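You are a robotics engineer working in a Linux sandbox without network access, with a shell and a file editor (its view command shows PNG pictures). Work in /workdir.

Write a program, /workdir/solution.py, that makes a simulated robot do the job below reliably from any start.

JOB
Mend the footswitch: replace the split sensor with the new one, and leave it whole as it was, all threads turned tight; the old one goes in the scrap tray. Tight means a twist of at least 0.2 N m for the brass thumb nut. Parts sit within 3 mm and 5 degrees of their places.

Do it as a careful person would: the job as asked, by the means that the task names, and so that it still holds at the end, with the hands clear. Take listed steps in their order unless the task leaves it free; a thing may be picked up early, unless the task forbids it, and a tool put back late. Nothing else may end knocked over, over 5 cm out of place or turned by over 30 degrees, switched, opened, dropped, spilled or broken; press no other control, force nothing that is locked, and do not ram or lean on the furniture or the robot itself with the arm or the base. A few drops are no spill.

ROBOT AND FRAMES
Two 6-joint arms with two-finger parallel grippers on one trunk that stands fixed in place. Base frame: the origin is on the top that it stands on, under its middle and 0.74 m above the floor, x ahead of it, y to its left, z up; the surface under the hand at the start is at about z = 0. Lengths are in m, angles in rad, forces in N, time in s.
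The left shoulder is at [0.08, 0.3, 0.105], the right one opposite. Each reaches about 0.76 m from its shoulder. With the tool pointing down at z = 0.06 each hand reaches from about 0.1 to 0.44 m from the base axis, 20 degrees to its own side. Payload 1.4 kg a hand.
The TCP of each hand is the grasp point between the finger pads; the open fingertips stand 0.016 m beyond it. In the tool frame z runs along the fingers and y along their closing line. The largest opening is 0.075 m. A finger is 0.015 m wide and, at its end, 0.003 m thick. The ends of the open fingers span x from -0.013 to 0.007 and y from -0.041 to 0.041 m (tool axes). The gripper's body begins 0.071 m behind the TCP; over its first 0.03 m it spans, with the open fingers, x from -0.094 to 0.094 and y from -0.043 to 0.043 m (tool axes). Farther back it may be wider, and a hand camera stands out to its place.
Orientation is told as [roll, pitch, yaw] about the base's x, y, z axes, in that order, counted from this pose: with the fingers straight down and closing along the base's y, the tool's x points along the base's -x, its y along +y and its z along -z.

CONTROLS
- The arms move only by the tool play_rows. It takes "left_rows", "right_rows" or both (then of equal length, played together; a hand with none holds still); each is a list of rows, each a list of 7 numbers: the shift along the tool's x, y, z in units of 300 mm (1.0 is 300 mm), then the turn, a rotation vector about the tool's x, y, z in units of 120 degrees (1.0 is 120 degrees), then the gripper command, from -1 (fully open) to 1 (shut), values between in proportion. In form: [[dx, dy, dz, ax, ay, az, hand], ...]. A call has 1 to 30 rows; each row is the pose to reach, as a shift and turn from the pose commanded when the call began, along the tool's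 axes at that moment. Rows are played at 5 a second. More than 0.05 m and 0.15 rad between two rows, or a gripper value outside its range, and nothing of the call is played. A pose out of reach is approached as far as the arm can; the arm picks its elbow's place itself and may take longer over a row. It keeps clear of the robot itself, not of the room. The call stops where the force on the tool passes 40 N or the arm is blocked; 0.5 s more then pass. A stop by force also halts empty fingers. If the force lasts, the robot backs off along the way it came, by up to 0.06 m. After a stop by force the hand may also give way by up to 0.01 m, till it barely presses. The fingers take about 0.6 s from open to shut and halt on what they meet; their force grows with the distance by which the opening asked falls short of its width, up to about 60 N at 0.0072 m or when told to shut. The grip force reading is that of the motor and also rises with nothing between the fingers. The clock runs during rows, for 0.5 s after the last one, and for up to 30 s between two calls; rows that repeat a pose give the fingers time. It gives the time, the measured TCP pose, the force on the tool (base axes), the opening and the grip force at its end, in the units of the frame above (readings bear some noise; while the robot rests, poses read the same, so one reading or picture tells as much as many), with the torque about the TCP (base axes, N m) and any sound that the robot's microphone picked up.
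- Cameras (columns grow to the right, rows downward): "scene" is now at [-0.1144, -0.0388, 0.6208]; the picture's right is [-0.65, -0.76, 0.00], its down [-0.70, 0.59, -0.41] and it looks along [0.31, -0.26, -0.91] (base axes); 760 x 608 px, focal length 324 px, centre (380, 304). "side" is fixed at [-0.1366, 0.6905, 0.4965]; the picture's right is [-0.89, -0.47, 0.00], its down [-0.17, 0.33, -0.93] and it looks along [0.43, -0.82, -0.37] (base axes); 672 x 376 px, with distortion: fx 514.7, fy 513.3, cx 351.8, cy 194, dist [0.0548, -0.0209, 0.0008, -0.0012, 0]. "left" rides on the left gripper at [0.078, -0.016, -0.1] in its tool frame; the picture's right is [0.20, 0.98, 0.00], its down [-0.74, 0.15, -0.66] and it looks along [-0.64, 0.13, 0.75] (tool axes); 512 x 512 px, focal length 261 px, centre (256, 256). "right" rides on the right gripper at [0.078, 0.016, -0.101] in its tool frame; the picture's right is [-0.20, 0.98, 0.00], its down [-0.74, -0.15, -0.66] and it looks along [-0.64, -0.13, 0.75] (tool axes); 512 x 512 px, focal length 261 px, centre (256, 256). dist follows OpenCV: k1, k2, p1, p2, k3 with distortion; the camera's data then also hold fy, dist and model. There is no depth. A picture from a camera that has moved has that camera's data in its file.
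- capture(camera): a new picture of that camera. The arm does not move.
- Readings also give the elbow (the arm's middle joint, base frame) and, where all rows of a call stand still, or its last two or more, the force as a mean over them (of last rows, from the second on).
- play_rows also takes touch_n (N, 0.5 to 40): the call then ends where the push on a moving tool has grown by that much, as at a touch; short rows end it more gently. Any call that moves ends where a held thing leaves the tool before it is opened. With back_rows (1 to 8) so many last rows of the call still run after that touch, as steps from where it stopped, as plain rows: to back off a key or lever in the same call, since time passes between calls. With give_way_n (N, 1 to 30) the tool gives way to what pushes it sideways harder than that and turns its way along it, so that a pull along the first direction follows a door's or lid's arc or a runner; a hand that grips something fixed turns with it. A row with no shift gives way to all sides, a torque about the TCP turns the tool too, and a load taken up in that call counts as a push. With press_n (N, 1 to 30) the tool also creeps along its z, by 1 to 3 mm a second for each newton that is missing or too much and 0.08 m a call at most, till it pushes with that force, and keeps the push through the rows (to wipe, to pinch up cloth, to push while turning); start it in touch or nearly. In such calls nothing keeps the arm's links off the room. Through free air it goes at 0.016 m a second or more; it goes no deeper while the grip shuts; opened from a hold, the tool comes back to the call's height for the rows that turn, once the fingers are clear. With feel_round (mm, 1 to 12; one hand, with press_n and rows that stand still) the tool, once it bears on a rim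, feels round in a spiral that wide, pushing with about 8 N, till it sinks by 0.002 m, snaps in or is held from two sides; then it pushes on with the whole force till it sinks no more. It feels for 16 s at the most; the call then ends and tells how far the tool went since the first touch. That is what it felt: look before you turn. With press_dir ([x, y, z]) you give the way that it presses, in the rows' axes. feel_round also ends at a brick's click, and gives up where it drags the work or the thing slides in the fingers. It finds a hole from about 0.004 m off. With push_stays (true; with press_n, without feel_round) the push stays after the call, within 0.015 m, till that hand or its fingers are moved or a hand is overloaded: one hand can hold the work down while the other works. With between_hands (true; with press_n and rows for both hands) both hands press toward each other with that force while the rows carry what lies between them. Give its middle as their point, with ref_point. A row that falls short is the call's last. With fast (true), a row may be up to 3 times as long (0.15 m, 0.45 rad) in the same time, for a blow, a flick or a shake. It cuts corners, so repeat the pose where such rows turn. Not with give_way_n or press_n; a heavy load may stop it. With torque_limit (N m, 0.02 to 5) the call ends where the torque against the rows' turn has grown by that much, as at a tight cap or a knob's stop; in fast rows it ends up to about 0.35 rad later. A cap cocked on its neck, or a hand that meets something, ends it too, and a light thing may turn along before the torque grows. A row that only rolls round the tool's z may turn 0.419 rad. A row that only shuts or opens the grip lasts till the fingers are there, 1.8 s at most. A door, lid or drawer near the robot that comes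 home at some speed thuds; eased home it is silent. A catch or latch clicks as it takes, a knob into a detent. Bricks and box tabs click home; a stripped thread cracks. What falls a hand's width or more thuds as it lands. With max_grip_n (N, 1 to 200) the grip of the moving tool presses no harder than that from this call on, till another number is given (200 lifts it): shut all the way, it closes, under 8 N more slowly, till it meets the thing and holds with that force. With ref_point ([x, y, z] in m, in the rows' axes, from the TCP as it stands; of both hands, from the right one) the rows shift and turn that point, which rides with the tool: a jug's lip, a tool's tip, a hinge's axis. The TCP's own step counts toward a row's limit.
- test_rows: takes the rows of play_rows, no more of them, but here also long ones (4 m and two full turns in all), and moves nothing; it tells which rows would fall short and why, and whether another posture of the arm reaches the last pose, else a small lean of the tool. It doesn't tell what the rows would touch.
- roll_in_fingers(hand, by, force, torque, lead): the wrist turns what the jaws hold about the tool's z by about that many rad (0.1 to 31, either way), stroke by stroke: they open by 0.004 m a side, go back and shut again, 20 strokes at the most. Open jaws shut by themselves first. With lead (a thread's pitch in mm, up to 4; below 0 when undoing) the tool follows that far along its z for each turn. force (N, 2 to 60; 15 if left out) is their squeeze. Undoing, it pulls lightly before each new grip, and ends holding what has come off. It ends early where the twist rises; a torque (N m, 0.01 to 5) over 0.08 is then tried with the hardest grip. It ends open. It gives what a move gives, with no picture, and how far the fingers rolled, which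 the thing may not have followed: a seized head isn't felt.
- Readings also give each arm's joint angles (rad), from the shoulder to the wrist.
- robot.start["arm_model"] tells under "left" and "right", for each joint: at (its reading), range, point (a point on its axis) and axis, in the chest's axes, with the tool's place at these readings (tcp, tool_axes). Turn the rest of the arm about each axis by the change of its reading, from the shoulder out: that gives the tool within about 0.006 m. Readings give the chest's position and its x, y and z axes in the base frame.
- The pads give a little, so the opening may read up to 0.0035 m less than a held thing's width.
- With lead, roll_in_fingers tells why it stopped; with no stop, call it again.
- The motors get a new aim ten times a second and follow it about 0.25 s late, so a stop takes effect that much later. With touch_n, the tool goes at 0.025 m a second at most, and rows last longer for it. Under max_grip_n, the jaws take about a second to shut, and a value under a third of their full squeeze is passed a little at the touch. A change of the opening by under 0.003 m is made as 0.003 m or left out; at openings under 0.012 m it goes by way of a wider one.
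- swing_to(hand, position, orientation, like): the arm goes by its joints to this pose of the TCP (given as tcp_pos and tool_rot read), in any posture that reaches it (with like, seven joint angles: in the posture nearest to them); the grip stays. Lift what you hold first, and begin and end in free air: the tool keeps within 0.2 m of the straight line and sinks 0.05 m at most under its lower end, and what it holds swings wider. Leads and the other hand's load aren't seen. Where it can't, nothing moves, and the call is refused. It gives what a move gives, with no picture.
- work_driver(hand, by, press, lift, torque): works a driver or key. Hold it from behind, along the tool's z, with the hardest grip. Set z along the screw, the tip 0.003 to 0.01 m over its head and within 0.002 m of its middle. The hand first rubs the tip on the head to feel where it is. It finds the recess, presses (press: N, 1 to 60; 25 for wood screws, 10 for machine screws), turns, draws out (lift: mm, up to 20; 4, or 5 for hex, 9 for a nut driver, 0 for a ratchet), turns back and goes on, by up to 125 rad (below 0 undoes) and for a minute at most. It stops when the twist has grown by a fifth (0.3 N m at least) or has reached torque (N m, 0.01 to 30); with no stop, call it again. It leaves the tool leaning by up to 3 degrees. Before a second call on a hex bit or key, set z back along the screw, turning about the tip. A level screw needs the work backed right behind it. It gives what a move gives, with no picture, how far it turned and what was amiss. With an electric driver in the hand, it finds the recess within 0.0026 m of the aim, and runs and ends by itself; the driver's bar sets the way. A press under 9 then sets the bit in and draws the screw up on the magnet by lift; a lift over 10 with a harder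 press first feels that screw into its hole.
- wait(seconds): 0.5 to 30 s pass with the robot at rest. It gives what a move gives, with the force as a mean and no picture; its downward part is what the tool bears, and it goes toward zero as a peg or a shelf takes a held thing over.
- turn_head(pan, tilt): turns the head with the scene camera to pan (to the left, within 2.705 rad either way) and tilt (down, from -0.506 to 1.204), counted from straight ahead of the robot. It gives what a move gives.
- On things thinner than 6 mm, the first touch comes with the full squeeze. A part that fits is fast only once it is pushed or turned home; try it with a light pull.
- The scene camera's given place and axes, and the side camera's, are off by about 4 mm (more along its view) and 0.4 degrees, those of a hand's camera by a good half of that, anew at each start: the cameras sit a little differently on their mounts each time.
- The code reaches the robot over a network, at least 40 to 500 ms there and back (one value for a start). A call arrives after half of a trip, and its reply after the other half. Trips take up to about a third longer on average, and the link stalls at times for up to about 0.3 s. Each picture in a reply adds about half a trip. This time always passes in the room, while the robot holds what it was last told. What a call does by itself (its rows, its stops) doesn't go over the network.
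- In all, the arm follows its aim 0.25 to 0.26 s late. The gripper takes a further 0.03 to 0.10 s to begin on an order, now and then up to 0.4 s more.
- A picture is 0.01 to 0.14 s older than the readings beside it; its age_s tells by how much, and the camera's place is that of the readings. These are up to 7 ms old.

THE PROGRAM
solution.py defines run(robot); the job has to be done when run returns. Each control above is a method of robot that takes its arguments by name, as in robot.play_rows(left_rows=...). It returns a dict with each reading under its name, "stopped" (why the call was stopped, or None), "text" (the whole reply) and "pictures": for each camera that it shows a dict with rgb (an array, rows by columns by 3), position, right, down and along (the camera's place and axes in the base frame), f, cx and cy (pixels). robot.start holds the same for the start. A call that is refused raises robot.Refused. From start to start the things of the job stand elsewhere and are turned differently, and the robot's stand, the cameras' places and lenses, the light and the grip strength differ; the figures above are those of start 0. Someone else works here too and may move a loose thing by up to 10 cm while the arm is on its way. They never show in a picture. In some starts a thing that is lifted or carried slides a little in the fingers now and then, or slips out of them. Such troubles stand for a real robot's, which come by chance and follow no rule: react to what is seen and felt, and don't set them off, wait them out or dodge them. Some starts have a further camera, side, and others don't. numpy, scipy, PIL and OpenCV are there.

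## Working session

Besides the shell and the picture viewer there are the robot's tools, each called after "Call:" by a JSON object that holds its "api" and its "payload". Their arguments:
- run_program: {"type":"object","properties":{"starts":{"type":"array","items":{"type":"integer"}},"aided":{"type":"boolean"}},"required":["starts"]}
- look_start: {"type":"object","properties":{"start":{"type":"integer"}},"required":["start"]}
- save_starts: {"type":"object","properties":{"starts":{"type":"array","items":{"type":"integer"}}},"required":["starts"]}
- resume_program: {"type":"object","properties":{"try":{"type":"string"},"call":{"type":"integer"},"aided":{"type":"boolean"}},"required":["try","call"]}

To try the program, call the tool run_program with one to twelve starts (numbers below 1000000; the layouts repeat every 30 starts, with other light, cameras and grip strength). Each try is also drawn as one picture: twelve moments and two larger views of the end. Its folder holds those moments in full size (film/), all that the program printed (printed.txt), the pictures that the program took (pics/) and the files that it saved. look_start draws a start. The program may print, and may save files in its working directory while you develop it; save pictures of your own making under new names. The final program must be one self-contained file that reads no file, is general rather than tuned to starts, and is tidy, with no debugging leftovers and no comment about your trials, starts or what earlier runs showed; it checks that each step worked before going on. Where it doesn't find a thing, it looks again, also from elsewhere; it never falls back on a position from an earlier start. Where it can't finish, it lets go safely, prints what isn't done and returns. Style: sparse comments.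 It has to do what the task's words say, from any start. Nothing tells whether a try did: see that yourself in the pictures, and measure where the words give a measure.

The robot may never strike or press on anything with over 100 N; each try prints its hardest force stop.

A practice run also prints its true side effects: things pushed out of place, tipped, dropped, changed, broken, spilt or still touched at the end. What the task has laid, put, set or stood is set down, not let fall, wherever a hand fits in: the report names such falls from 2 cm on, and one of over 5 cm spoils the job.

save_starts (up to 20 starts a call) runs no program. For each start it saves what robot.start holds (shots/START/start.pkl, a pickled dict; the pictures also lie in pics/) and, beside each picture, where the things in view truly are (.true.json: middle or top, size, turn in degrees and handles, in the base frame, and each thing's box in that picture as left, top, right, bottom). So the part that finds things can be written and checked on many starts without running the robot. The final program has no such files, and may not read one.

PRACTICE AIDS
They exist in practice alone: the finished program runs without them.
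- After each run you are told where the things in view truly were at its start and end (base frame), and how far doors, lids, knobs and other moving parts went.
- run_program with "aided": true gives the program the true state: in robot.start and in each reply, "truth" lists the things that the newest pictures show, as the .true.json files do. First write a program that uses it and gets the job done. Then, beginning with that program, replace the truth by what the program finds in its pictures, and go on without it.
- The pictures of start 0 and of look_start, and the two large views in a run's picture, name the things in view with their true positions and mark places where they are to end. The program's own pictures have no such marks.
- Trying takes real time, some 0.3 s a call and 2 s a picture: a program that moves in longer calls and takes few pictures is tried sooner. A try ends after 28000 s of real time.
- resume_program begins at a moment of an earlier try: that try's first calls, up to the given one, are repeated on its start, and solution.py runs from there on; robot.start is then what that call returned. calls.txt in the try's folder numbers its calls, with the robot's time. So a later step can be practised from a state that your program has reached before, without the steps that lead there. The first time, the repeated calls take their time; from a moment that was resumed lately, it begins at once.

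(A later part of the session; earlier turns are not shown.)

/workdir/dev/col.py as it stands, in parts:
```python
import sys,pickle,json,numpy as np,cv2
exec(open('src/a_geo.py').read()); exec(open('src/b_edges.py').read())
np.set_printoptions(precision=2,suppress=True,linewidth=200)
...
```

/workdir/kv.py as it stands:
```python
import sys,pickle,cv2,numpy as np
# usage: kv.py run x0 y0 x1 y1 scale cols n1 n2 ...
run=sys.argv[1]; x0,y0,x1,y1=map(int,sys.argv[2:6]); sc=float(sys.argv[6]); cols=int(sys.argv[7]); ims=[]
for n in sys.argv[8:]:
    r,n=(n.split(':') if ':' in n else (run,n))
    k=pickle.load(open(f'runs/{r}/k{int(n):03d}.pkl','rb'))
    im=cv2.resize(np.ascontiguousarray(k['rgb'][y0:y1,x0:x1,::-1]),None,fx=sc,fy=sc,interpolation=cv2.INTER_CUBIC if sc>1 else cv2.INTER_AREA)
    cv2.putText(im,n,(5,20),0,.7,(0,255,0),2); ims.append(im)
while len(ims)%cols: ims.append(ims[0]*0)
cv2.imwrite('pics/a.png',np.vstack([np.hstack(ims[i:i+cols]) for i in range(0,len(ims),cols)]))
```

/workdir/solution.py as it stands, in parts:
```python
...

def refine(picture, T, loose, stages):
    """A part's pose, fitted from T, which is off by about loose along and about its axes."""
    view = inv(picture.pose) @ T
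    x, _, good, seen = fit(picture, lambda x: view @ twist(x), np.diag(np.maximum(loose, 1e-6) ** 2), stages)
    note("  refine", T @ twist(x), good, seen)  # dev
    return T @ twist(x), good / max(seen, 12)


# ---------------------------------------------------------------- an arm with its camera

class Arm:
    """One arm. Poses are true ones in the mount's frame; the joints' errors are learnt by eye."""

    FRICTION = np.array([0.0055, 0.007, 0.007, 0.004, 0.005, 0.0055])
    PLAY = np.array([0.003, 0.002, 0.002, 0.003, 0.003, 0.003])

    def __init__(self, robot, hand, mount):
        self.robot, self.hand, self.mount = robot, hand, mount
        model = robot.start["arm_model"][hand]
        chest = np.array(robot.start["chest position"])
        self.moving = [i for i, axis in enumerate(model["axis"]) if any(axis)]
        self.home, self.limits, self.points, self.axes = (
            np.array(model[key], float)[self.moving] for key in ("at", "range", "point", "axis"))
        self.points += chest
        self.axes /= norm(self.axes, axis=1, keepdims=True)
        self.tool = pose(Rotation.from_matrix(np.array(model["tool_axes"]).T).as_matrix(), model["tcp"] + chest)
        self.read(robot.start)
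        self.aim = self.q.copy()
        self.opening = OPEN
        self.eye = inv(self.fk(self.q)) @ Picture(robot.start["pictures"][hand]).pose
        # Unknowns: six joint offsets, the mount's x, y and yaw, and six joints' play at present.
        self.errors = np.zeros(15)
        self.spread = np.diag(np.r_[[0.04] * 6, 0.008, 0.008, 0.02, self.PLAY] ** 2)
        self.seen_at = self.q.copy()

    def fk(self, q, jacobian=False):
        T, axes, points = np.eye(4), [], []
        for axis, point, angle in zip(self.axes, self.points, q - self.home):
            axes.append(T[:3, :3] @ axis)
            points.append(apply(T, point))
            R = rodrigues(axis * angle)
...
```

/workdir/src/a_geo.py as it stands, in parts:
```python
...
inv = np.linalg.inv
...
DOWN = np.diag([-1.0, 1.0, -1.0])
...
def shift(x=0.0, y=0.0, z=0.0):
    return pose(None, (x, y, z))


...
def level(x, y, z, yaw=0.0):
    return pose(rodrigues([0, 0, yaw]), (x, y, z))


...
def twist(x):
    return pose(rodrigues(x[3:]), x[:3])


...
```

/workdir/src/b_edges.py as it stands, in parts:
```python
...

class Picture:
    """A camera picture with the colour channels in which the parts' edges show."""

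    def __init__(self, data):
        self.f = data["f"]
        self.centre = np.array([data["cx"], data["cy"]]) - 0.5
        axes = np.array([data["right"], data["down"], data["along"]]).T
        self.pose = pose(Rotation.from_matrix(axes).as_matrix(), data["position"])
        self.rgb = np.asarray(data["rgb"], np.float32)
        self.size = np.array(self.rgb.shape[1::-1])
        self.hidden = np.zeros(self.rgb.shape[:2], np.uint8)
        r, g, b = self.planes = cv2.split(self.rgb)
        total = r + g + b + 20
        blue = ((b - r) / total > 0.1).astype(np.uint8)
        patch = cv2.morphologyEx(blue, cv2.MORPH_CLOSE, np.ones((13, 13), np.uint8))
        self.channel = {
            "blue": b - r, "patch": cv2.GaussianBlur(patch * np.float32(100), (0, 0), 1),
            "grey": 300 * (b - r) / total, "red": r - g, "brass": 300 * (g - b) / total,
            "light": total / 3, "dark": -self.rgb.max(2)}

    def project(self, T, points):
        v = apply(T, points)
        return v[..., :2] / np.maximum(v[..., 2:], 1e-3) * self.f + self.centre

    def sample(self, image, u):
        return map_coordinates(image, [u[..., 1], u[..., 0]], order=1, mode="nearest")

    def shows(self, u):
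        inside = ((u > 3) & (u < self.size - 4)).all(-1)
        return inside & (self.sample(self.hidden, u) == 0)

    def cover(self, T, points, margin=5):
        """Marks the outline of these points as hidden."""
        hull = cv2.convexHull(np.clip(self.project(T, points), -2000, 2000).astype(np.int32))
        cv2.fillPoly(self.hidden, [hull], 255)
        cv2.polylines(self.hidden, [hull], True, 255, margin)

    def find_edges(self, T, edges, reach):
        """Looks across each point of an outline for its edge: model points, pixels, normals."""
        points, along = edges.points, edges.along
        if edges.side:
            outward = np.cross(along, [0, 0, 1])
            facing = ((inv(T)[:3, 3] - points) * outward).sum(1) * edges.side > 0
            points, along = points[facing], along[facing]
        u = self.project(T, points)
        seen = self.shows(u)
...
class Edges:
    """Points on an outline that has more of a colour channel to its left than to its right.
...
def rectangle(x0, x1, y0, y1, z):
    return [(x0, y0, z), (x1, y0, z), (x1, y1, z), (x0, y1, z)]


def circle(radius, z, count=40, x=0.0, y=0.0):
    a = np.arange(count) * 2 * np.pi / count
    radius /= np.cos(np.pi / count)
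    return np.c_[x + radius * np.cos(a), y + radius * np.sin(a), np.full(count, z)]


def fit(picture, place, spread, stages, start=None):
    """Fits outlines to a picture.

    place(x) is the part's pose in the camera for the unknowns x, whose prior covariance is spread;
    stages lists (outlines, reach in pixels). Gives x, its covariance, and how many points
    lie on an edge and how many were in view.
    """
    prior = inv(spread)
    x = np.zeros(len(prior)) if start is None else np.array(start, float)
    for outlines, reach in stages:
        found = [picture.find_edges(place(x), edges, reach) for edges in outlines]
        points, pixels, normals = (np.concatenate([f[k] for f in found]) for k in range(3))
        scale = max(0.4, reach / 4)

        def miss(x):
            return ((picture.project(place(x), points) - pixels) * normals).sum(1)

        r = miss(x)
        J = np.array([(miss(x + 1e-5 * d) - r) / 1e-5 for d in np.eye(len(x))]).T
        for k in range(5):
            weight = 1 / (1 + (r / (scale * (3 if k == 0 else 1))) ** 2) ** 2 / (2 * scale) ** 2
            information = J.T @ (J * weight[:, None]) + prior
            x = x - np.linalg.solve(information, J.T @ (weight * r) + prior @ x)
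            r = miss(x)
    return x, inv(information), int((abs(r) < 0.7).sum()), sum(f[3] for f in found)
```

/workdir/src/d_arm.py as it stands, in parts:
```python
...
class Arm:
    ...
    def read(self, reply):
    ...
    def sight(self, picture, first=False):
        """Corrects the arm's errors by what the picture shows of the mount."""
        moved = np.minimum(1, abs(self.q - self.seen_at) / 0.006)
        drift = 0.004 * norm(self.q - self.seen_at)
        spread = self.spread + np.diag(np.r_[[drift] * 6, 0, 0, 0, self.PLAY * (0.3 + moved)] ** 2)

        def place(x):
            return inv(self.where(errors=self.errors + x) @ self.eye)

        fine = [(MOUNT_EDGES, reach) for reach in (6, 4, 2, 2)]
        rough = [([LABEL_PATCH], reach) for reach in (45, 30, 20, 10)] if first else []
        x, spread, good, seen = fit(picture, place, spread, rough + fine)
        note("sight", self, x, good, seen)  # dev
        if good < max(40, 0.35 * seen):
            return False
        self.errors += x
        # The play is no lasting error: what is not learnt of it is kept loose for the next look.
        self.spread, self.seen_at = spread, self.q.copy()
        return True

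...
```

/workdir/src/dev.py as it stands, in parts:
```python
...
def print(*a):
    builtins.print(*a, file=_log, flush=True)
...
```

```bash
cd /workdir; python3 -c "
import json;d=json.load(open('shots/0/pics/000_scene.true.json'));print(d.keys());print([t for t in d['things'] if t['name'] in ('sensor','scrap tray','split sensor')])"
```

```text
dict_keys(['time_s', 'things'])
[{'name': 'sensor', 'centre': [0.256, 0.031, 0.008], 'size': [0.15, 0.02, 0.016], 'yaw': 166.0, 'tilt': 0, 'foot_top_z': [0.0, 0.016], 'box': [216, 287, 250, 355]}, {'name': 'split sensor', 'centre': [0.257, -0.29, 0.019], 'size': [0.15, 0.02, 0.016], 'yaw': -90.0, 'tilt': 0, 'foot_top_z': [0.011, 0.027], 'box': [331, 217, 383, 254]}, {'name': 'scrap tray', 'top': [0.225, -0.55, 0.004], 'size': [0.194, 0.094], 'yaw': -101.0}]
```

Call:
{"api": "run_program", "payload": {"starts": [0], "aided": true}}

```text
start 0: the program ran to its end; ended at 41 s after 31 calls; force stops 0; side effects: none; picture: runs/011_start0/film.png
truly, at the start (base frame, m): sensor middle [0.256, 0.031, 0.008], turned 166.0 degrees; red pressure bar middle [0.257, -0.29, 0.037], turned -90.0 degrees; brass thumb nut middle [0.257, -0.193, 0.039], turned -90.0 degrees; brass thumb nut middle [0.257, -0.387, 0.039], turned -90.0 degrees; split sensor middle [0.257, -0.29, 0.019], turned -90.0 degrees; scrap tray top [0.225, -0.55, 0.004], turned -101.0 degrees; yellow lead middle [0.344, 0.29, 0.003]; red lead middle [0.344, 0.36, 0.003]; green lead middle [0.344, 0.22, 0.003]; sensor mount middle [0.257, -0.29, 0.022], turned -90.0 degrees; teal t-shirt middle [0.53, -0.166, 0.046], its own corners (two of the hem, then the upper outer ends) [[0.629, -0.209, 0.002], [0.597, -0.19, 0.002],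 [0.627, -0.127, 0.031], [0.626, -0.14, 0.004]], the middle of its top edge [0.472, -0.145, 0.079], 13% lying open; yellow jack plug middle [0.217, 0.312, 0.007], turned -96.0 degrees; yellow jack plug middle [0.217, 0.268, 0.007], turned -114.0 degrees; red jack plug middle [0.217, 0.338, 0.007], turned -95.0 degrees; green jack plug middle [0.217, 0.242, 0.007], turned -111.0 degrees; red jack plug middle [0.217, 0.382, 0.007], turned -95.0 degrees
truly, at the end (base frame, m): sensor middle [0.256, 0.031, 0.008], turned 166.0 degrees; red pressure bar middle [0.257, -0.29, 0.037], turned -90.0 degrees; brass thumb nut middle [0.257, -0.193, 0.039], turned -90.0 degrees; brass thumb nut middle [0.257, -0.387, 0.039], turned -90.0 degrees; split sensor middle [0.257, -0.29, 0.019], turned -90.0 degrees; scrap tray top [0.225, -0.55, 0.004], turned -101.0 degrees; yellow lead middle [0.344, 0.29, 0.003]; red lead middle [0.344, 0.36, 0.003]; green lead middle [0.344, 0.22, 0.003]; green jack plug middle [0.217, 0.198, 0.007], turned -101.0 degrees; yellow jack plug middle [0.217, 0.312, 0.007], turned -96.0 degrees; yellow jack plug middle [0.217, 0.268, 0.007], turned -114.0 degrees; red jack plug middle [0.217, 0.338, 0.007], turned -95.0 degrees; green jack plug middle [0.217, 0.242, 0.007], turned -111.0 degrees; red jack plug middle [0.217, 0.382, 0.007], turned -95.0 degrees; sensor mount middle [0.257, -0.29, 0.022], turned -90.0 degrees
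```

```bash
cd /workdir; cut -c1-200 runs/011_start0/log.txt | tail -75 | grep -v '^left_\|^right_'; python3 kv.py 011_start0 0 0 512 380 1.25 3 2 3 4 5 6 7 8 9 10
```

```text
  26s play r 12  [-1.8 103.4 120.0|0.6 0.5 0.2] aim-q [-1.  4. -6. -6.  9.  3.] w75.0 F [-1.0, -2.3, -1.7] M 0.02 G 0.0  
  sight [-3.0 104.5 120.9|1.0 0.3 0.4] was [-1.8 103.4 120.0|0.6 0.5 0.2] (307, 336)
  pic 6
  28s play r 8  [-1.3 319.0 102.1|-0.1 -0.3 -13.7] aim-q [ 5. 15. -9. -0. -0. 11.] w45.1 F [-2.3, -4.1, -1.1] M 0.02 G 0.0  
  sight [-2.6 320.3 103.0|0.2 -0.5 -13.5] was [-1.3 319.0 102.1|-0.1 -0.3 -13.7] (116, 150)
  pic 7
  30s play r 2  [0.2 318.4 52.1|0.2 0.1 -14.1] aim-q [ 2. 17. -0. -4. -1.  0.] w45.1 F [-2.0, -1.8, -0.1] M 0.01 G 0.1  
  sight [-0.2 318.2 51.8|0.2 0.1 -14.1] was [0.2 318.4 52.1|0.2 0.1 -14.1] (36, 63)
  pic 8
  33s play r 13  [-1.2 321.1 100.3|-0.0 -0.2 76.0] aim-q [  5.  -3. -13.   9.   5.  -5.] w75.0 F [-1.0, -0.8, -0.3] M -0.05 G 0.1  
  sight [-1.2 321.1 100.3|-0.0 -0.2 76.0] was [-1.2 321.1 100.3|-0.0 -0.2 76.0] (0, 0)
  pic 9
  36s play r 12  [-1.4 321.8 67.0|0.4 -0.0 158.0] aim-q [  4. -17.  10.  -4.   5.  -5.] w75.0 F [1.6, 2.8, -0.2] M -0.01 G 0.0  
  sight [-1.4 321.8 67.0|0.4 -0.0 158.0] was [-1.4 321.8 67.0|0.4 -0.0 158.0] (0, 0)
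  pic 10
time: 37.5
chest position: [0.0001, -0.0, 0.105]
chest axes: [[1.0, 0.0, 0.0], [0.0, 1.0, 0.0], [0.0, 0.0, 1.0]]
head pan, tilt: [0.0, 1.002] []
time: 39.2
chest position: [0.0001, -0.0, 0.105]
chest axes: [[1.0, 0.0, 0.0], [0.0, 1.0, 0.0], [0.0, 0.0, 1.0]]
head pan, tilt: [-0.698, 0.902] []
time: 41.2
chest position: [0.0001, -0.0, 0.105]
chest axes: [[1.0, 0.0, 0.0], [0.0, 1.0, 0.0], [0.0, 0.0, 1.0]]
head pan, tilt: [0.698, 0.902] []
```

View /workdir/pics/a.png

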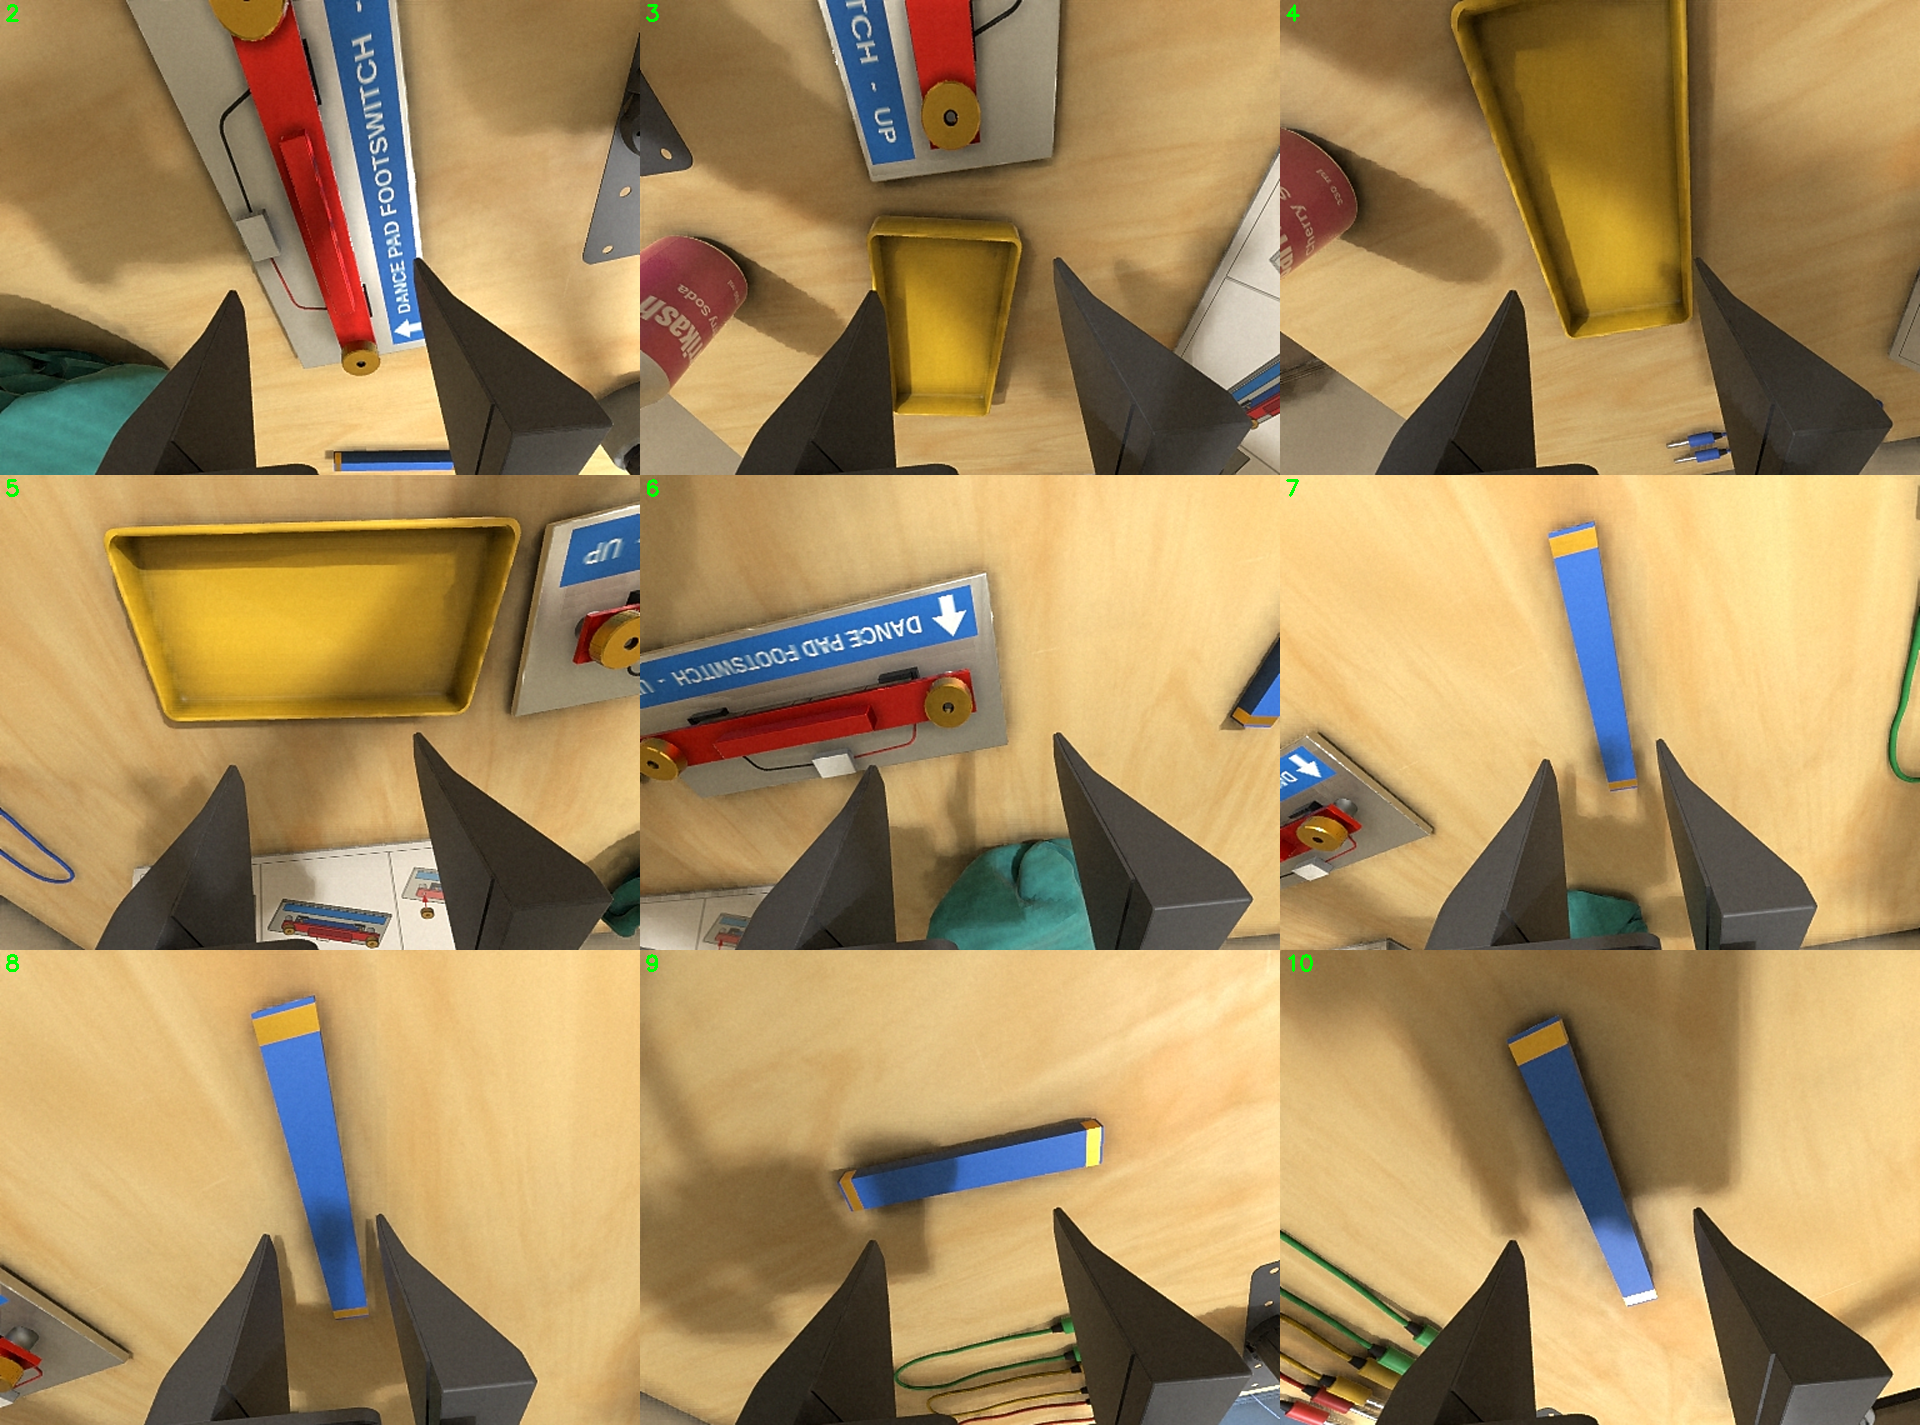

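```bash
cd /workdir; python3 - <<'E'
s=open('src/b_edges.py').read()
old=s[s.index("        self.channel = {"):s.index("    def project(")]
new='''        self.channel = {
            "blue": b - r, "patch": cv2.GaussianBlur(patch * np.float32(100), (0, 0), 1),
            "bluish": 300 * (b - r) / total, "reddish": 300 * (r - g) / total, "greenish": 300 * (g - r) / total,
            "yellowish": 300 * (g - b) / total, "light": total / 3, "dark": -self.rgb.max(2)}

'''
s=s.replace(old,new)
s=s.replace('''    def find_edges(self''','''    def top_view(self, points, colour):
        """How much each of these places shows of a colour, and whether it is in view."""
        u = self.project(inv(self.pose), points)
        r, g, b = (self.sample(image, u) + 5 for image in self.planes)
        seen = self.shows(u)
        return COLOURS[colour](r, g, b) * seen, seen

    def find_edges(self''')
s=s.replace('''class Picture:''','''def ramp(value, low, high):
    return np.clip((value - low) / (high - low), 0, 1)


COLOURS = {
    "blue": lambda r, g, b: ramp(b / r, 1.1, 1.5) * ramp(b / g, 1.05, 1.2),
    "red": lambda r, g, b: ramp(r / g, 1.7, 2.6) * ramp(g / b, 0.75, 0.95),
    "yellow": lambda r, g, b: ramp(g / b, 1.9, 2.7) * ramp(g / r, 0.45, 0.6),
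    "green": lambda r, g, b: ramp(g / r, 0.95, 1.05) * ramp(g / b, 1.15, 1.3)}


class Picture:''')
s=s.replace('''def fit(picture''','''def silhouette(outline, height, channel, contrast=8, **options):
    """The edges of an upright solid on this outline: its top's far ones and its foot's near ones."""
    return [Edges(np.add(outline, (0, 0, height)), channel, contrast, side=-1, **options),
            Edges(outline, channel, contrast, side=1, **options)]


def fit(picture''')
s+='''

def refine(picture, T, loose, stages):
    """A part's pose, fitted from T, which is off by about loose along and about its axes."""
    view = inv(picture.pose) @ T
    x, _, good, seen = fit(picture, lambda x: view @ twist(x), np.diag(np.maximum(loose, 1e-6) ** 2), stages)
    note("  refine", T @ twist(x), good, seen)  # dev
    return T @ twist(x), good / max(seen, 12)


def spot(pictures, part, around, radius):
    """Where a part's colours fit best within radius of a place: its pose, and the share of it that shows."""
    cell = 0.002
    half = int((max(part.size[:2]) + 0.025) / cell)
    count = int(radius / cell) + half
    x, y = np.meshgrid(*[np.arange(-count, count + 1) * cell] * 2, indexing="ij")
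    points = np.stack([x + around[0], y + around[1], np.full_like(x, around[2] + part.size[2] / 2)], -1)
    near = np.hypot(x, y) <= radius
    kx, ky = (v[count - half:count + half + 1, count - half:count + half + 1] for v in (x, y))
    maps = {}
    for colour in {patch[0] for patch in part.patches}:
        views = [picture.top_view(points, colour) for picture in pictures]
        maps[colour] = [np.max([view[k] for view in views], 0).astype(np.float32) for k in (0, 1)]
    best = (0, None)
    for yaw in part.yaws:
        u, v = kx * np.cos(yaw) + ky * np.sin(yaw), ky * np.cos(yaw) - kx * np.sin(yaw)
        score, area = 0, 0
        for colour, px, py, width, length in part.patches:
            outside = np.maximum(abs(u - px) - width, abs(v - py) - length)
            if len(part.yaws) == 1:
                outside = np.hypot(u, v) - width
            inside = ramp(outside, cell / 2, -cell / 2)
            weight = 1.3 * inside + 0.3 * ramp(outside, 0.012, -0.004) - 0.5 * ramp(outside, 0.005, 0.014) * (outside < 0.022)
            shown, seen = maps[colour]
            score = score + cv2.filter2D(shown, -1, weight) - cv2.filter2D(seen, -1, 0.5 * inside)
            area += inside.sum()
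        k = np.unravel_index(np.argmax(score * near), score.shape)
        if score[k] / area > best[0]:
            best = (score[k] / area, level(*points[k][:2], around[2], yaw))
    note("  spot", part.name, best[1], round(best[0], 2))  # dev
    return best[1], best[0]
'''
open('src/b_edges.py','w').write(s)
E
cat > src/c_parts.py <<'E'


# ---------------------------------------------------------------- the parts, in their own frames

class Part:
    """A part with its origin under its middle and its length along y.

    size is half its width, half its length and its height; a patch is a colour, a middle and half sizes.
    The hand takes it with the TCP at grasp, where it is width wide.
    """

    def __init__(self, name, size, patches, edges=(), rough=None, grasp=None, width=None, turn=np.pi):
        self.name, self.size, self.patches, self.grasp, self.width = name, size, patches, grasp, width
        self.edges, self.rough = list(edges), list(edges if rough is None else rough)
        self.yaws = np.arange(0, turn, np.radians(4)) if turn else [0.0]
        self.corners = np.array([(x, y, z) for x in (-1, 1) for y in (-1, 1) for z in (0, 1)]) * size

    def stages(self, *reaches):
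        return [(self.rough if reach > 3 else self.edges, reach) for reach in reaches]


def band(y, channel):
    return silhouette(rectangle(-0.0102, 0.0102, y - 0.004, y + 0.004, 0), 0.016, channel, 4, step=0.002)


STUDS = (0.097, -0.097)
PLATE_TOP, SEAT, BAR_REST, NUT_REST, STUD_TOP = 0.0102, 0.011, 0.027, 0.032, 0.043
OPEN, CLEAR = 0.075, 0.038

LABEL = rectangle(-0.0509, -0.025, -0.1199, 0.1199, 0.0115)
MOUNT = Part(
    "mount", (0.055, 0.13, 0.04), [("blue", -0.038, 0, 0.013, 0.12), ("red", 0, 0, 0.013, 0.112)],
    edges=[Edges(LABEL, "blue", 6),
           Edges(rectangle(-0.0549, 0.0549, -0.1299, 0.1299, PLATE_TOP), "bluish", 3, side=-1),
           Edges(rectangle(0.0322, 0.0498, -0.0139, 0.0139, 0.0201), "light", 5, step=0.002)],
    turn=2 * np.pi)
LABEL_PATCH = Edges(LABEL, "patch", 10)

BORE = Edges(circle(0.00335, 0.014, 16), "dark", 2)
NUT = Part(
    "nut", (0.0132, 0.0132, 0.014), [("yellow", 0, 0, 0.0132, 0.0132)],
    edges=[BORE, *silhouette(circle(0.0131, 0.0003), 0.0137, "any", 6)],
    rough=[BORE, *silhouette(circle(0.0131, 0.0003), 0.0137, "yellowish", 3)],
    grasp=(0, 0, 0.0185), width=0.0264, turn=0)

BAR = Part(
    "bar", (0.013, 0.112, 0.019), [("red", 0, 0, 0.013, 0.112)],
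    edges=silhouette(rectangle(-0.013, 0.013, -0.112, 0.112, 0), 0.005, "reddish")
    + [e for y in STUDS for e in silhouette(circle(0.0039, 0, 20, y=y)[::-1], 0.005, "reddish", 5)],
    grasp=(0, 0.028, 0.023), width=0.012)

NEW = Part(
    "new sensor", (0.01, 0.075, 0.016), [("blue", 0, 0, 0.01, 0.065)],
    edges=[e for s in (1, -1) for e in silhouette([(0.01 * s, -0.064 * s, 0), (0.01 * s, 0.064 * s, 0)], 0.016, "bluish", closed=False)]
    + [Edges([(0.009 * s, 0.065 * s, 0.016), (-0.009 * s, 0.065 * s, 0.016)], "blue", 6, step=0.001, closed=False) for s in (1, -1)],
    grasp=(0, 0, 0.0195), width=0.02)

OLD = Part(
    "split sensor", (0.01, 0.075, 0.016), [("green", 0, y, 0.01, 0.004) for y in (0.069, -0.069)],
    edges=[Edges(rectangle(-0.0102, 0.0102, y - 0.004, y + 0.004, 0.016), "greenish", 3, step=0.002) for y in (0.069, -0.069)],
    grasp=(0, 0, 0.0195), width=0.02)

TRAY = Part("tray", (0.05, 0.1, 0.028), [("yellow", 0, 0, 0.05, 0.1)])

FINGER = np.array([(-0.0571, 0.0028, -0.04), (-0.0095, 0, 0.0139), (0.0047, 0, 0.0157),
                   (0.0047, 0.003, 0.0157), (0.0045, 0.0079, -0.0109), (0.0046, 0.0184, -0.036)])
HAND_BODY = [(x, y, z) for x in (-0.085, 0.012) for y in (-0.06, 0.06) for z in (-0.066, -0.1)]


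def finger_outline(width, side):
    return (FINGER + [0, width / 2, 0]) * [1, side, 1]
E
sed -i 's/MOUNT_EDGES/MOUNT.edges/' src/d_arm.py
cat > dev/off.py <<'E'
import sys,pickle,json,time,numpy as np,cv2
for f in ('a_geo','b_edges','c_parts','d_arm'): exec(open(f'src/{f}.py').read())
np.set_printoptions(precision=2,suppress=True,linewidth=200)
def fmt(T):
    if T is None: return 'None'
    e = Rotation.from_matrix(T[:3, :3] @ (DOWN if T[2, 2] < 0 else np.eye(3))).as_euler('xyz')
    return '[%.1f %.1f %.1f|%.1f %.1f %.1f]' % (*(T[:3, 3] * 1000), *np.degrees(e))
QUIET=False
def note(kind,*a):
    if not QUIET: print(kind,*[fmt(x) if isinstance(x,np.ndarray) and x.shape==(4,4) else x for x in a])
def load(run,n):
    k=pickle.load(open(f'runs/{run}/k{n:03d}.pkl','rb')); P=k['pose']
    p=Picture(dict(f=k.get('f',261.1),cx=k['rgb'].shape[1]/2,cy=k['rgb'].shape[0]/2,right=P[:3,0],down=P[:3,1],along=P[:3,2],position=P[:3,3],rgb=k['rgb']))
    if 'hidden' in k: p.hidden=k['hidden'].copy()
    else:
        c=inv(k['eye']); p.cover(c,HAND_BODY)
        for side in (1,-1):
            corners=finger_outline(k['width'],side); p.cover(c,corners[:5]); root=corners[5]+[0,0.02*side,-0.03]
            p.cover(c,[corners[0],corners[4],corners[5],root,root-[0,0.035*side,0]])
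    p.tool=P@inv(k['eye']); p.k=k
    return p
def draw(p,T,edges,box=None,size=600,reach=2):
    V=inv(p.pose)@T
    pts=np.concatenate([p.project(V,e.points) for e in edges]); pts=pts[p.shows(pts)] if p.shows(pts).any() else pts
    if box is None:
        c=(pts.min(0)+pts.max(0))/2; h=(pts.max(0)-pts.min(0)).max()/2+12; box=(c[0]-h,c[1]-h,2*h)
    S=size/box[2]
    im=cv2.warpAffine(np.ascontiguousarray(p.rgb[...,::-1]).astype(np.uint8),np.array([[S,0,-box[0]*S],[0,S,-box[1]*S]]),(size,size),flags=cv2.INTER_CUBIC)
    for e in edges:
        P,u,n,_=p.find_edges(V,e,reach); m=p.project(V,P)
        for a,b,nn in zip(m,u,n):
            ok=abs((a-b)@nn)<0.7
            cv2.circle(im,tuple(((a-box[:2])*S).astype(int)),2,(0,255,0) if ok else (255,0,255),-1)
            if not ok: cv2.line(im,tuple(((a-box[:2])*S).astype(int)),tuple(((b-box[:2])*S).astype(int)),(255,0,255),1)
    return im
def sheet(ims,cols=3):
    ims=list(ims)
    while len(ims)%cols: ims.append(ims[0]*0)
    cv2.imwrite('pics/a.png',np.vstack([np.hstack(ims[i:i+cols]) for i in range(0,len(ims),cols)]))
E
cat > dev/t1.py <<'E'
exec(open('dev/off.py').read())
ims=[]
L=np.array([.004,.004,.002,.02,.02,.05])
for run,n,part,around,rad in [('011_start0',7,NEW,(0,.3,0),.15),('011_start0',8,NEW,(0,.3,0),.15),('011_start0',9,NEW,(0,.3,0),.15),('011_start0',10,NEW,(0,.3,0),.15),
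   ('010_start0',35,BAR,(.05,0,0),.15),('010_start0',34,BAR,(.05,0,0),.15),('010_start0',26,BAR,(.0,0,.027),.15),('010_start0',35,OLD,(.0,0,.011),.15),('010_start0',12,NUT,(.04,.11,.0102),.04),('010_start0',24,NUT,(.04,-.11,.0102),.04),('010_start0',35,NUT,(.04,.11,.0102),.1),('010_start0',14,NUT,(0,-.1,.032),.05)]:
    p=load(run,n); t=time.time(); T,s=spot([p],part,around,rad); t=time.time()-t
    T,g=refine(p,T,L*([1,1,1,1,1,0] if part is NUT else 1),part.stages(12,7,4,2,2)); print('%.2f'%t)
    ims.append(draw(p,T,part.edges,size=480))
for n in (3,4,5,0): spot([load('011_start0',n)],TRAY,(0,-.25,0),.15)
sheet(ims,4)
E
python3 dev/t1.py
```

```text
  spot new sensor [2.0 320.0 0.0|0.0 0.0 76.0] 1.11
  refine [2.7 320.3 2.0|0.2 -1.3 76.3] 98 122
0.48
  spot new sensor [8.0 318.0 0.0|0.0 0.0 76.0] 1.12
  refine [5.5 320.0 2.3|0.7 -1.6 76.1] 94 122
0.46
  spot new sensor [0.0 328.0 0.0|0.0 0.0 76.0] 1.13
  refine [2.0 325.3 0.7|-0.2 0.2 76.1] 84 122
0.46
  spot new sensor [-12.0 328.0 0.0|0.0 0.0 76.0] 1.11
  refine [-11.0 326.8 -0.7|0.4 -0.3 76.5] 88 122
0.46
  spot bar [74.0 48.0 0.0|0.0 0.0 0.0] 0.98
  refine [78.8 49.4 -0.8|0.0 0.3 0.3] 120 200
0.59
  spot bar [78.0 52.0 0.0|0.0 0.0 0.0] 0.89
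  refine [77.9 48.2 -1.2|-0.1 0.3 0.3] 114 171
0.62
  spot bar [2.0 6.0 27.0|0.0 0.0 0.0] 0.91
  refine [0.1 -0.2 25.6|-0.4 0.3 0.1] 131 199
0.63
  spot split sensor [2.0 142.0 11.0|0.0 0.0 0.0] 0.34
  refine [0.6 140.1 10.7|0.1 -0.1 0.0] 12 28
0.88
  spot nut [40.0 110.0 10.2|0.0 0.0 0.0] 1.04
  refine [38.5 110.3 8.4|-0.0 -0.2 0.0] 50 56
0.01
  spot nut [42.0 -110.0 10.2|0.0 0.0 0.0] 1.07
  refine [40.3 -109.7 8.4|-0.1 0.0 -0.0] 47 56
0.01
  spot nut [40.0 114.0 10.2|0.0 0.0 0.0] 1.08
  refine [37.7 112.0 9.1|-0.0 -0.1 0.0] 35 56
0.01
  spot nut [-4.0 -100.0 32.0|0.0 0.0 0.0] 0.97
  refine [-1.4 -97.8 30.2|0.1 -0.1 -0.0] 36 56
0.01
  spot tray [-32.0 -270.0 0.0|0.0 0.0 172.0] 1.07
  spot tray [-34.0 -270.0 0.0|0.0 0.0 168.0] 1.09
  spot tray [-28.0 -262.0 0.0|0.0 0.0 168.0] 1.11
  spot tray [-62.0 -196.0 0.0|0.0 0.0 80.0] 0.29
```

View /workdir/pics/a.png

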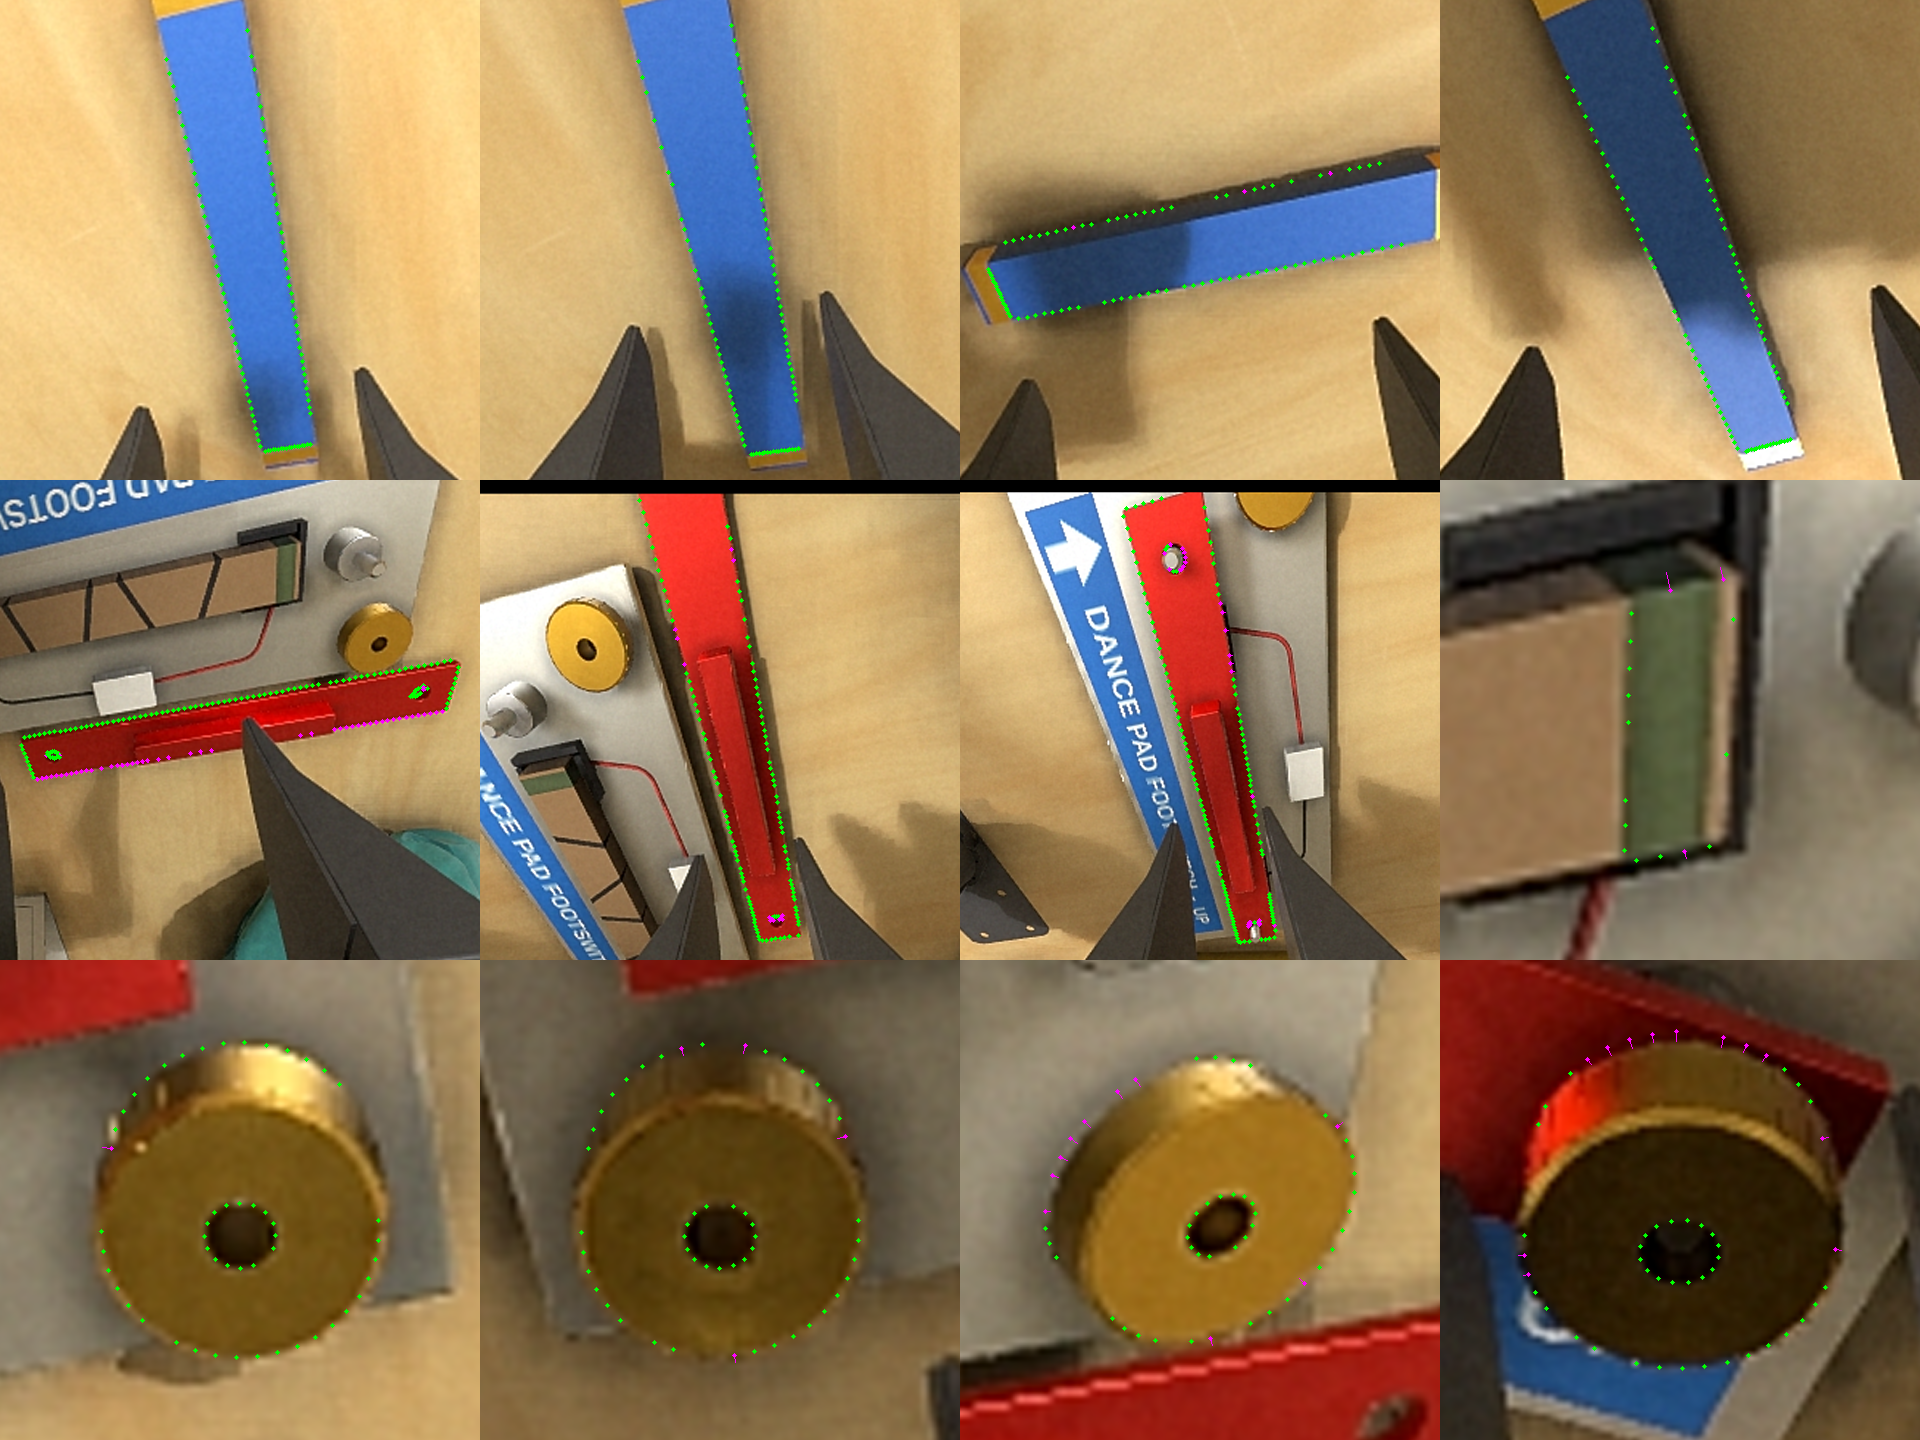

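```bash
cd /workdir; cat > dev/t2.py <<'E'
exec(open('dev/off.py').read())
from scipy.optimize import least_squares
QUIET=True
# nut: fit r_top,z_top,r_bot,z_bot, bore r with known z
obs=[('010_start0',n,shift(0,.097,.032)) for n in (0,1,2)]+[('010_start0',n,shift(0,-.097,.032)) for n in (0,13,14)]+[('011_start0',3,shift(0,-.097,.032)),('011_start0',6,shift(0,.097,.032)),('011_start0',5,shift(0,-.097,.032))]
for run,n,T in obs:
    p=load(run,n); V=inv(p.pose)@T; out=[]
    for e in (BORE,Edges(circle(.0127,.014),'any',6,side=-1),Edges(circle(.0132,.0132),'any',6,side=-1),Edges(circle(.0132,.001),'any',6,side=1),Edges(circle(.0127,.0005),'any',6,side=1)):
        P,u,nn,c=p.find_edges(V,e,2); d=((u-p.project(V,P))*nn).sum(1)
        out.append('%d/%d %.2f±%.2f'%(len(d),c,np.median(d) if len(d) else 0,d.std() if len(d) else 0))
    print(n,out, 'px/mm %.2f'%(0.261/V[2,3]))
p=load('010_start0',35)
for y in (.069,-.069):
    u=p.project(inv(p.pose),np.array([[0,y,.027]])); print([p.sample(c,u) for c in p.planes])
for n in (36,37,38,39,40,41):
    p=load('010_start0',n); T=shift(0,0,.011) if n<40 else p.tool@inv(load('010_start0',39).tool)@shift(0,0,.011)
    print(n,[np.array([p.sample(c,p.project(inv(p.pose)@T,np.array([[0,y,.016]]))) for c in p.planes]).ravel() for y in (.07,-.07)])
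E
python3 dev/t2.py; R=011_start0; python3 rect.py $R:8,16,-90,-50,320,360 $R:7,16,-90,-50,320,360 $R:7,16,45,85,285,325 010_start0:39,27,-20,20,50,90 010_start0:36,27,-20,20,-90,-50 010_start0:14,46,-20,20,-117,-77
```

```text
0 ['15/16 -0.30±0.43', '16/21 0.98±0.49', '16/21 0.72±0.30', '11/19 -0.55±0.57', '16/19 -0.30±0.62'] px/mm 1.45
1 ['14/16 -0.36±0.72', '18/22 0.55±0.79', '21/22 0.64±0.78', '13/18 -0.97±0.63', '18/18 -0.39±0.89'] px/mm 1.59
2 ['12/16 -0.10±0.65', '13/22 0.37±0.31', '18/22 0.40±0.55', '10/18 -0.74±1.03', '12/18 -0.57±1.02'] px/mm 1.85
0 ['15/16 -0.40±0.45', '17/21 0.34±0.50', '14/21 0.40±0.51', '10/19 -0.57±1.56', '13/19 -0.97±1.38'] px/mm 1.28
13 ['13/16 -0.12±0.32', '17/22 0.12±0.61', '22/22 0.06±0.54', '17/18 -0.83±0.68', '16/18 -0.63±0.77'] px/mm 1.58
14 ['15/16 -0.01±0.50', '18/22 0.44±0.44', '19/22 0.42±0.62', '12/18 -1.39±0.83', '16/18 -0.65±1.01'] px/mm 1.87
3 ['15/16 -0.12±0.65', '18/26 0.79±0.58', '19/26 0.60±0.66', '12/14 -0.33±0.62', '10/14 0.54±0.64'] px/mm 1.64
6 ['12/16 -0.46±0.65', '19/22 1.02±0.40', '17/22 0.94±0.36', '11/18 -0.88±1.13', '14/18 -0.28±0.81'] px/mm 1.32
5 ['8/12 -0.67±0.67', '5/7 1.14±0.42', '2/8 1.42±0.26', '12/19 -0.27±0.98', '10/19 0.29±1.07'] px/mm 1.44
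[array([79.72], dtype=float32), array([87.44], dtype=float32), array([56.65], dtype=float32)]
[array([57.78], dtype=float32), array([60.73], dtype=float32), array([33.86], dtype=float32)]
36 [array([ 89.97, 100.94,  67.  ], dtype=float32), array([53.02, 53.78, 30.07], dtype=float32)]
37 [array([101.  , 114.98,  79.49], dtype=float32), array([51.92, 56.  , 30.58], dtype=float32)]
38 [array([119.  , 134.53,  92.61], dtype=float32), array([57.23, 59.01, 30.73], dtype=float32)]
39 [array([116.07, 129.9 ,  89.08], dtype=float32), array([54.69, 56.53, 30.99], dtype=float32)]
40 [array([106.41, 119.91,  82.51], dtype=float32), array([52.01, 54.56, 28.71], dtype=float32)]
41 [array([112.72, 127.13,  86.89], dtype=float32), array([58.03, 61.38, 33.28], dtype=float32)]
```

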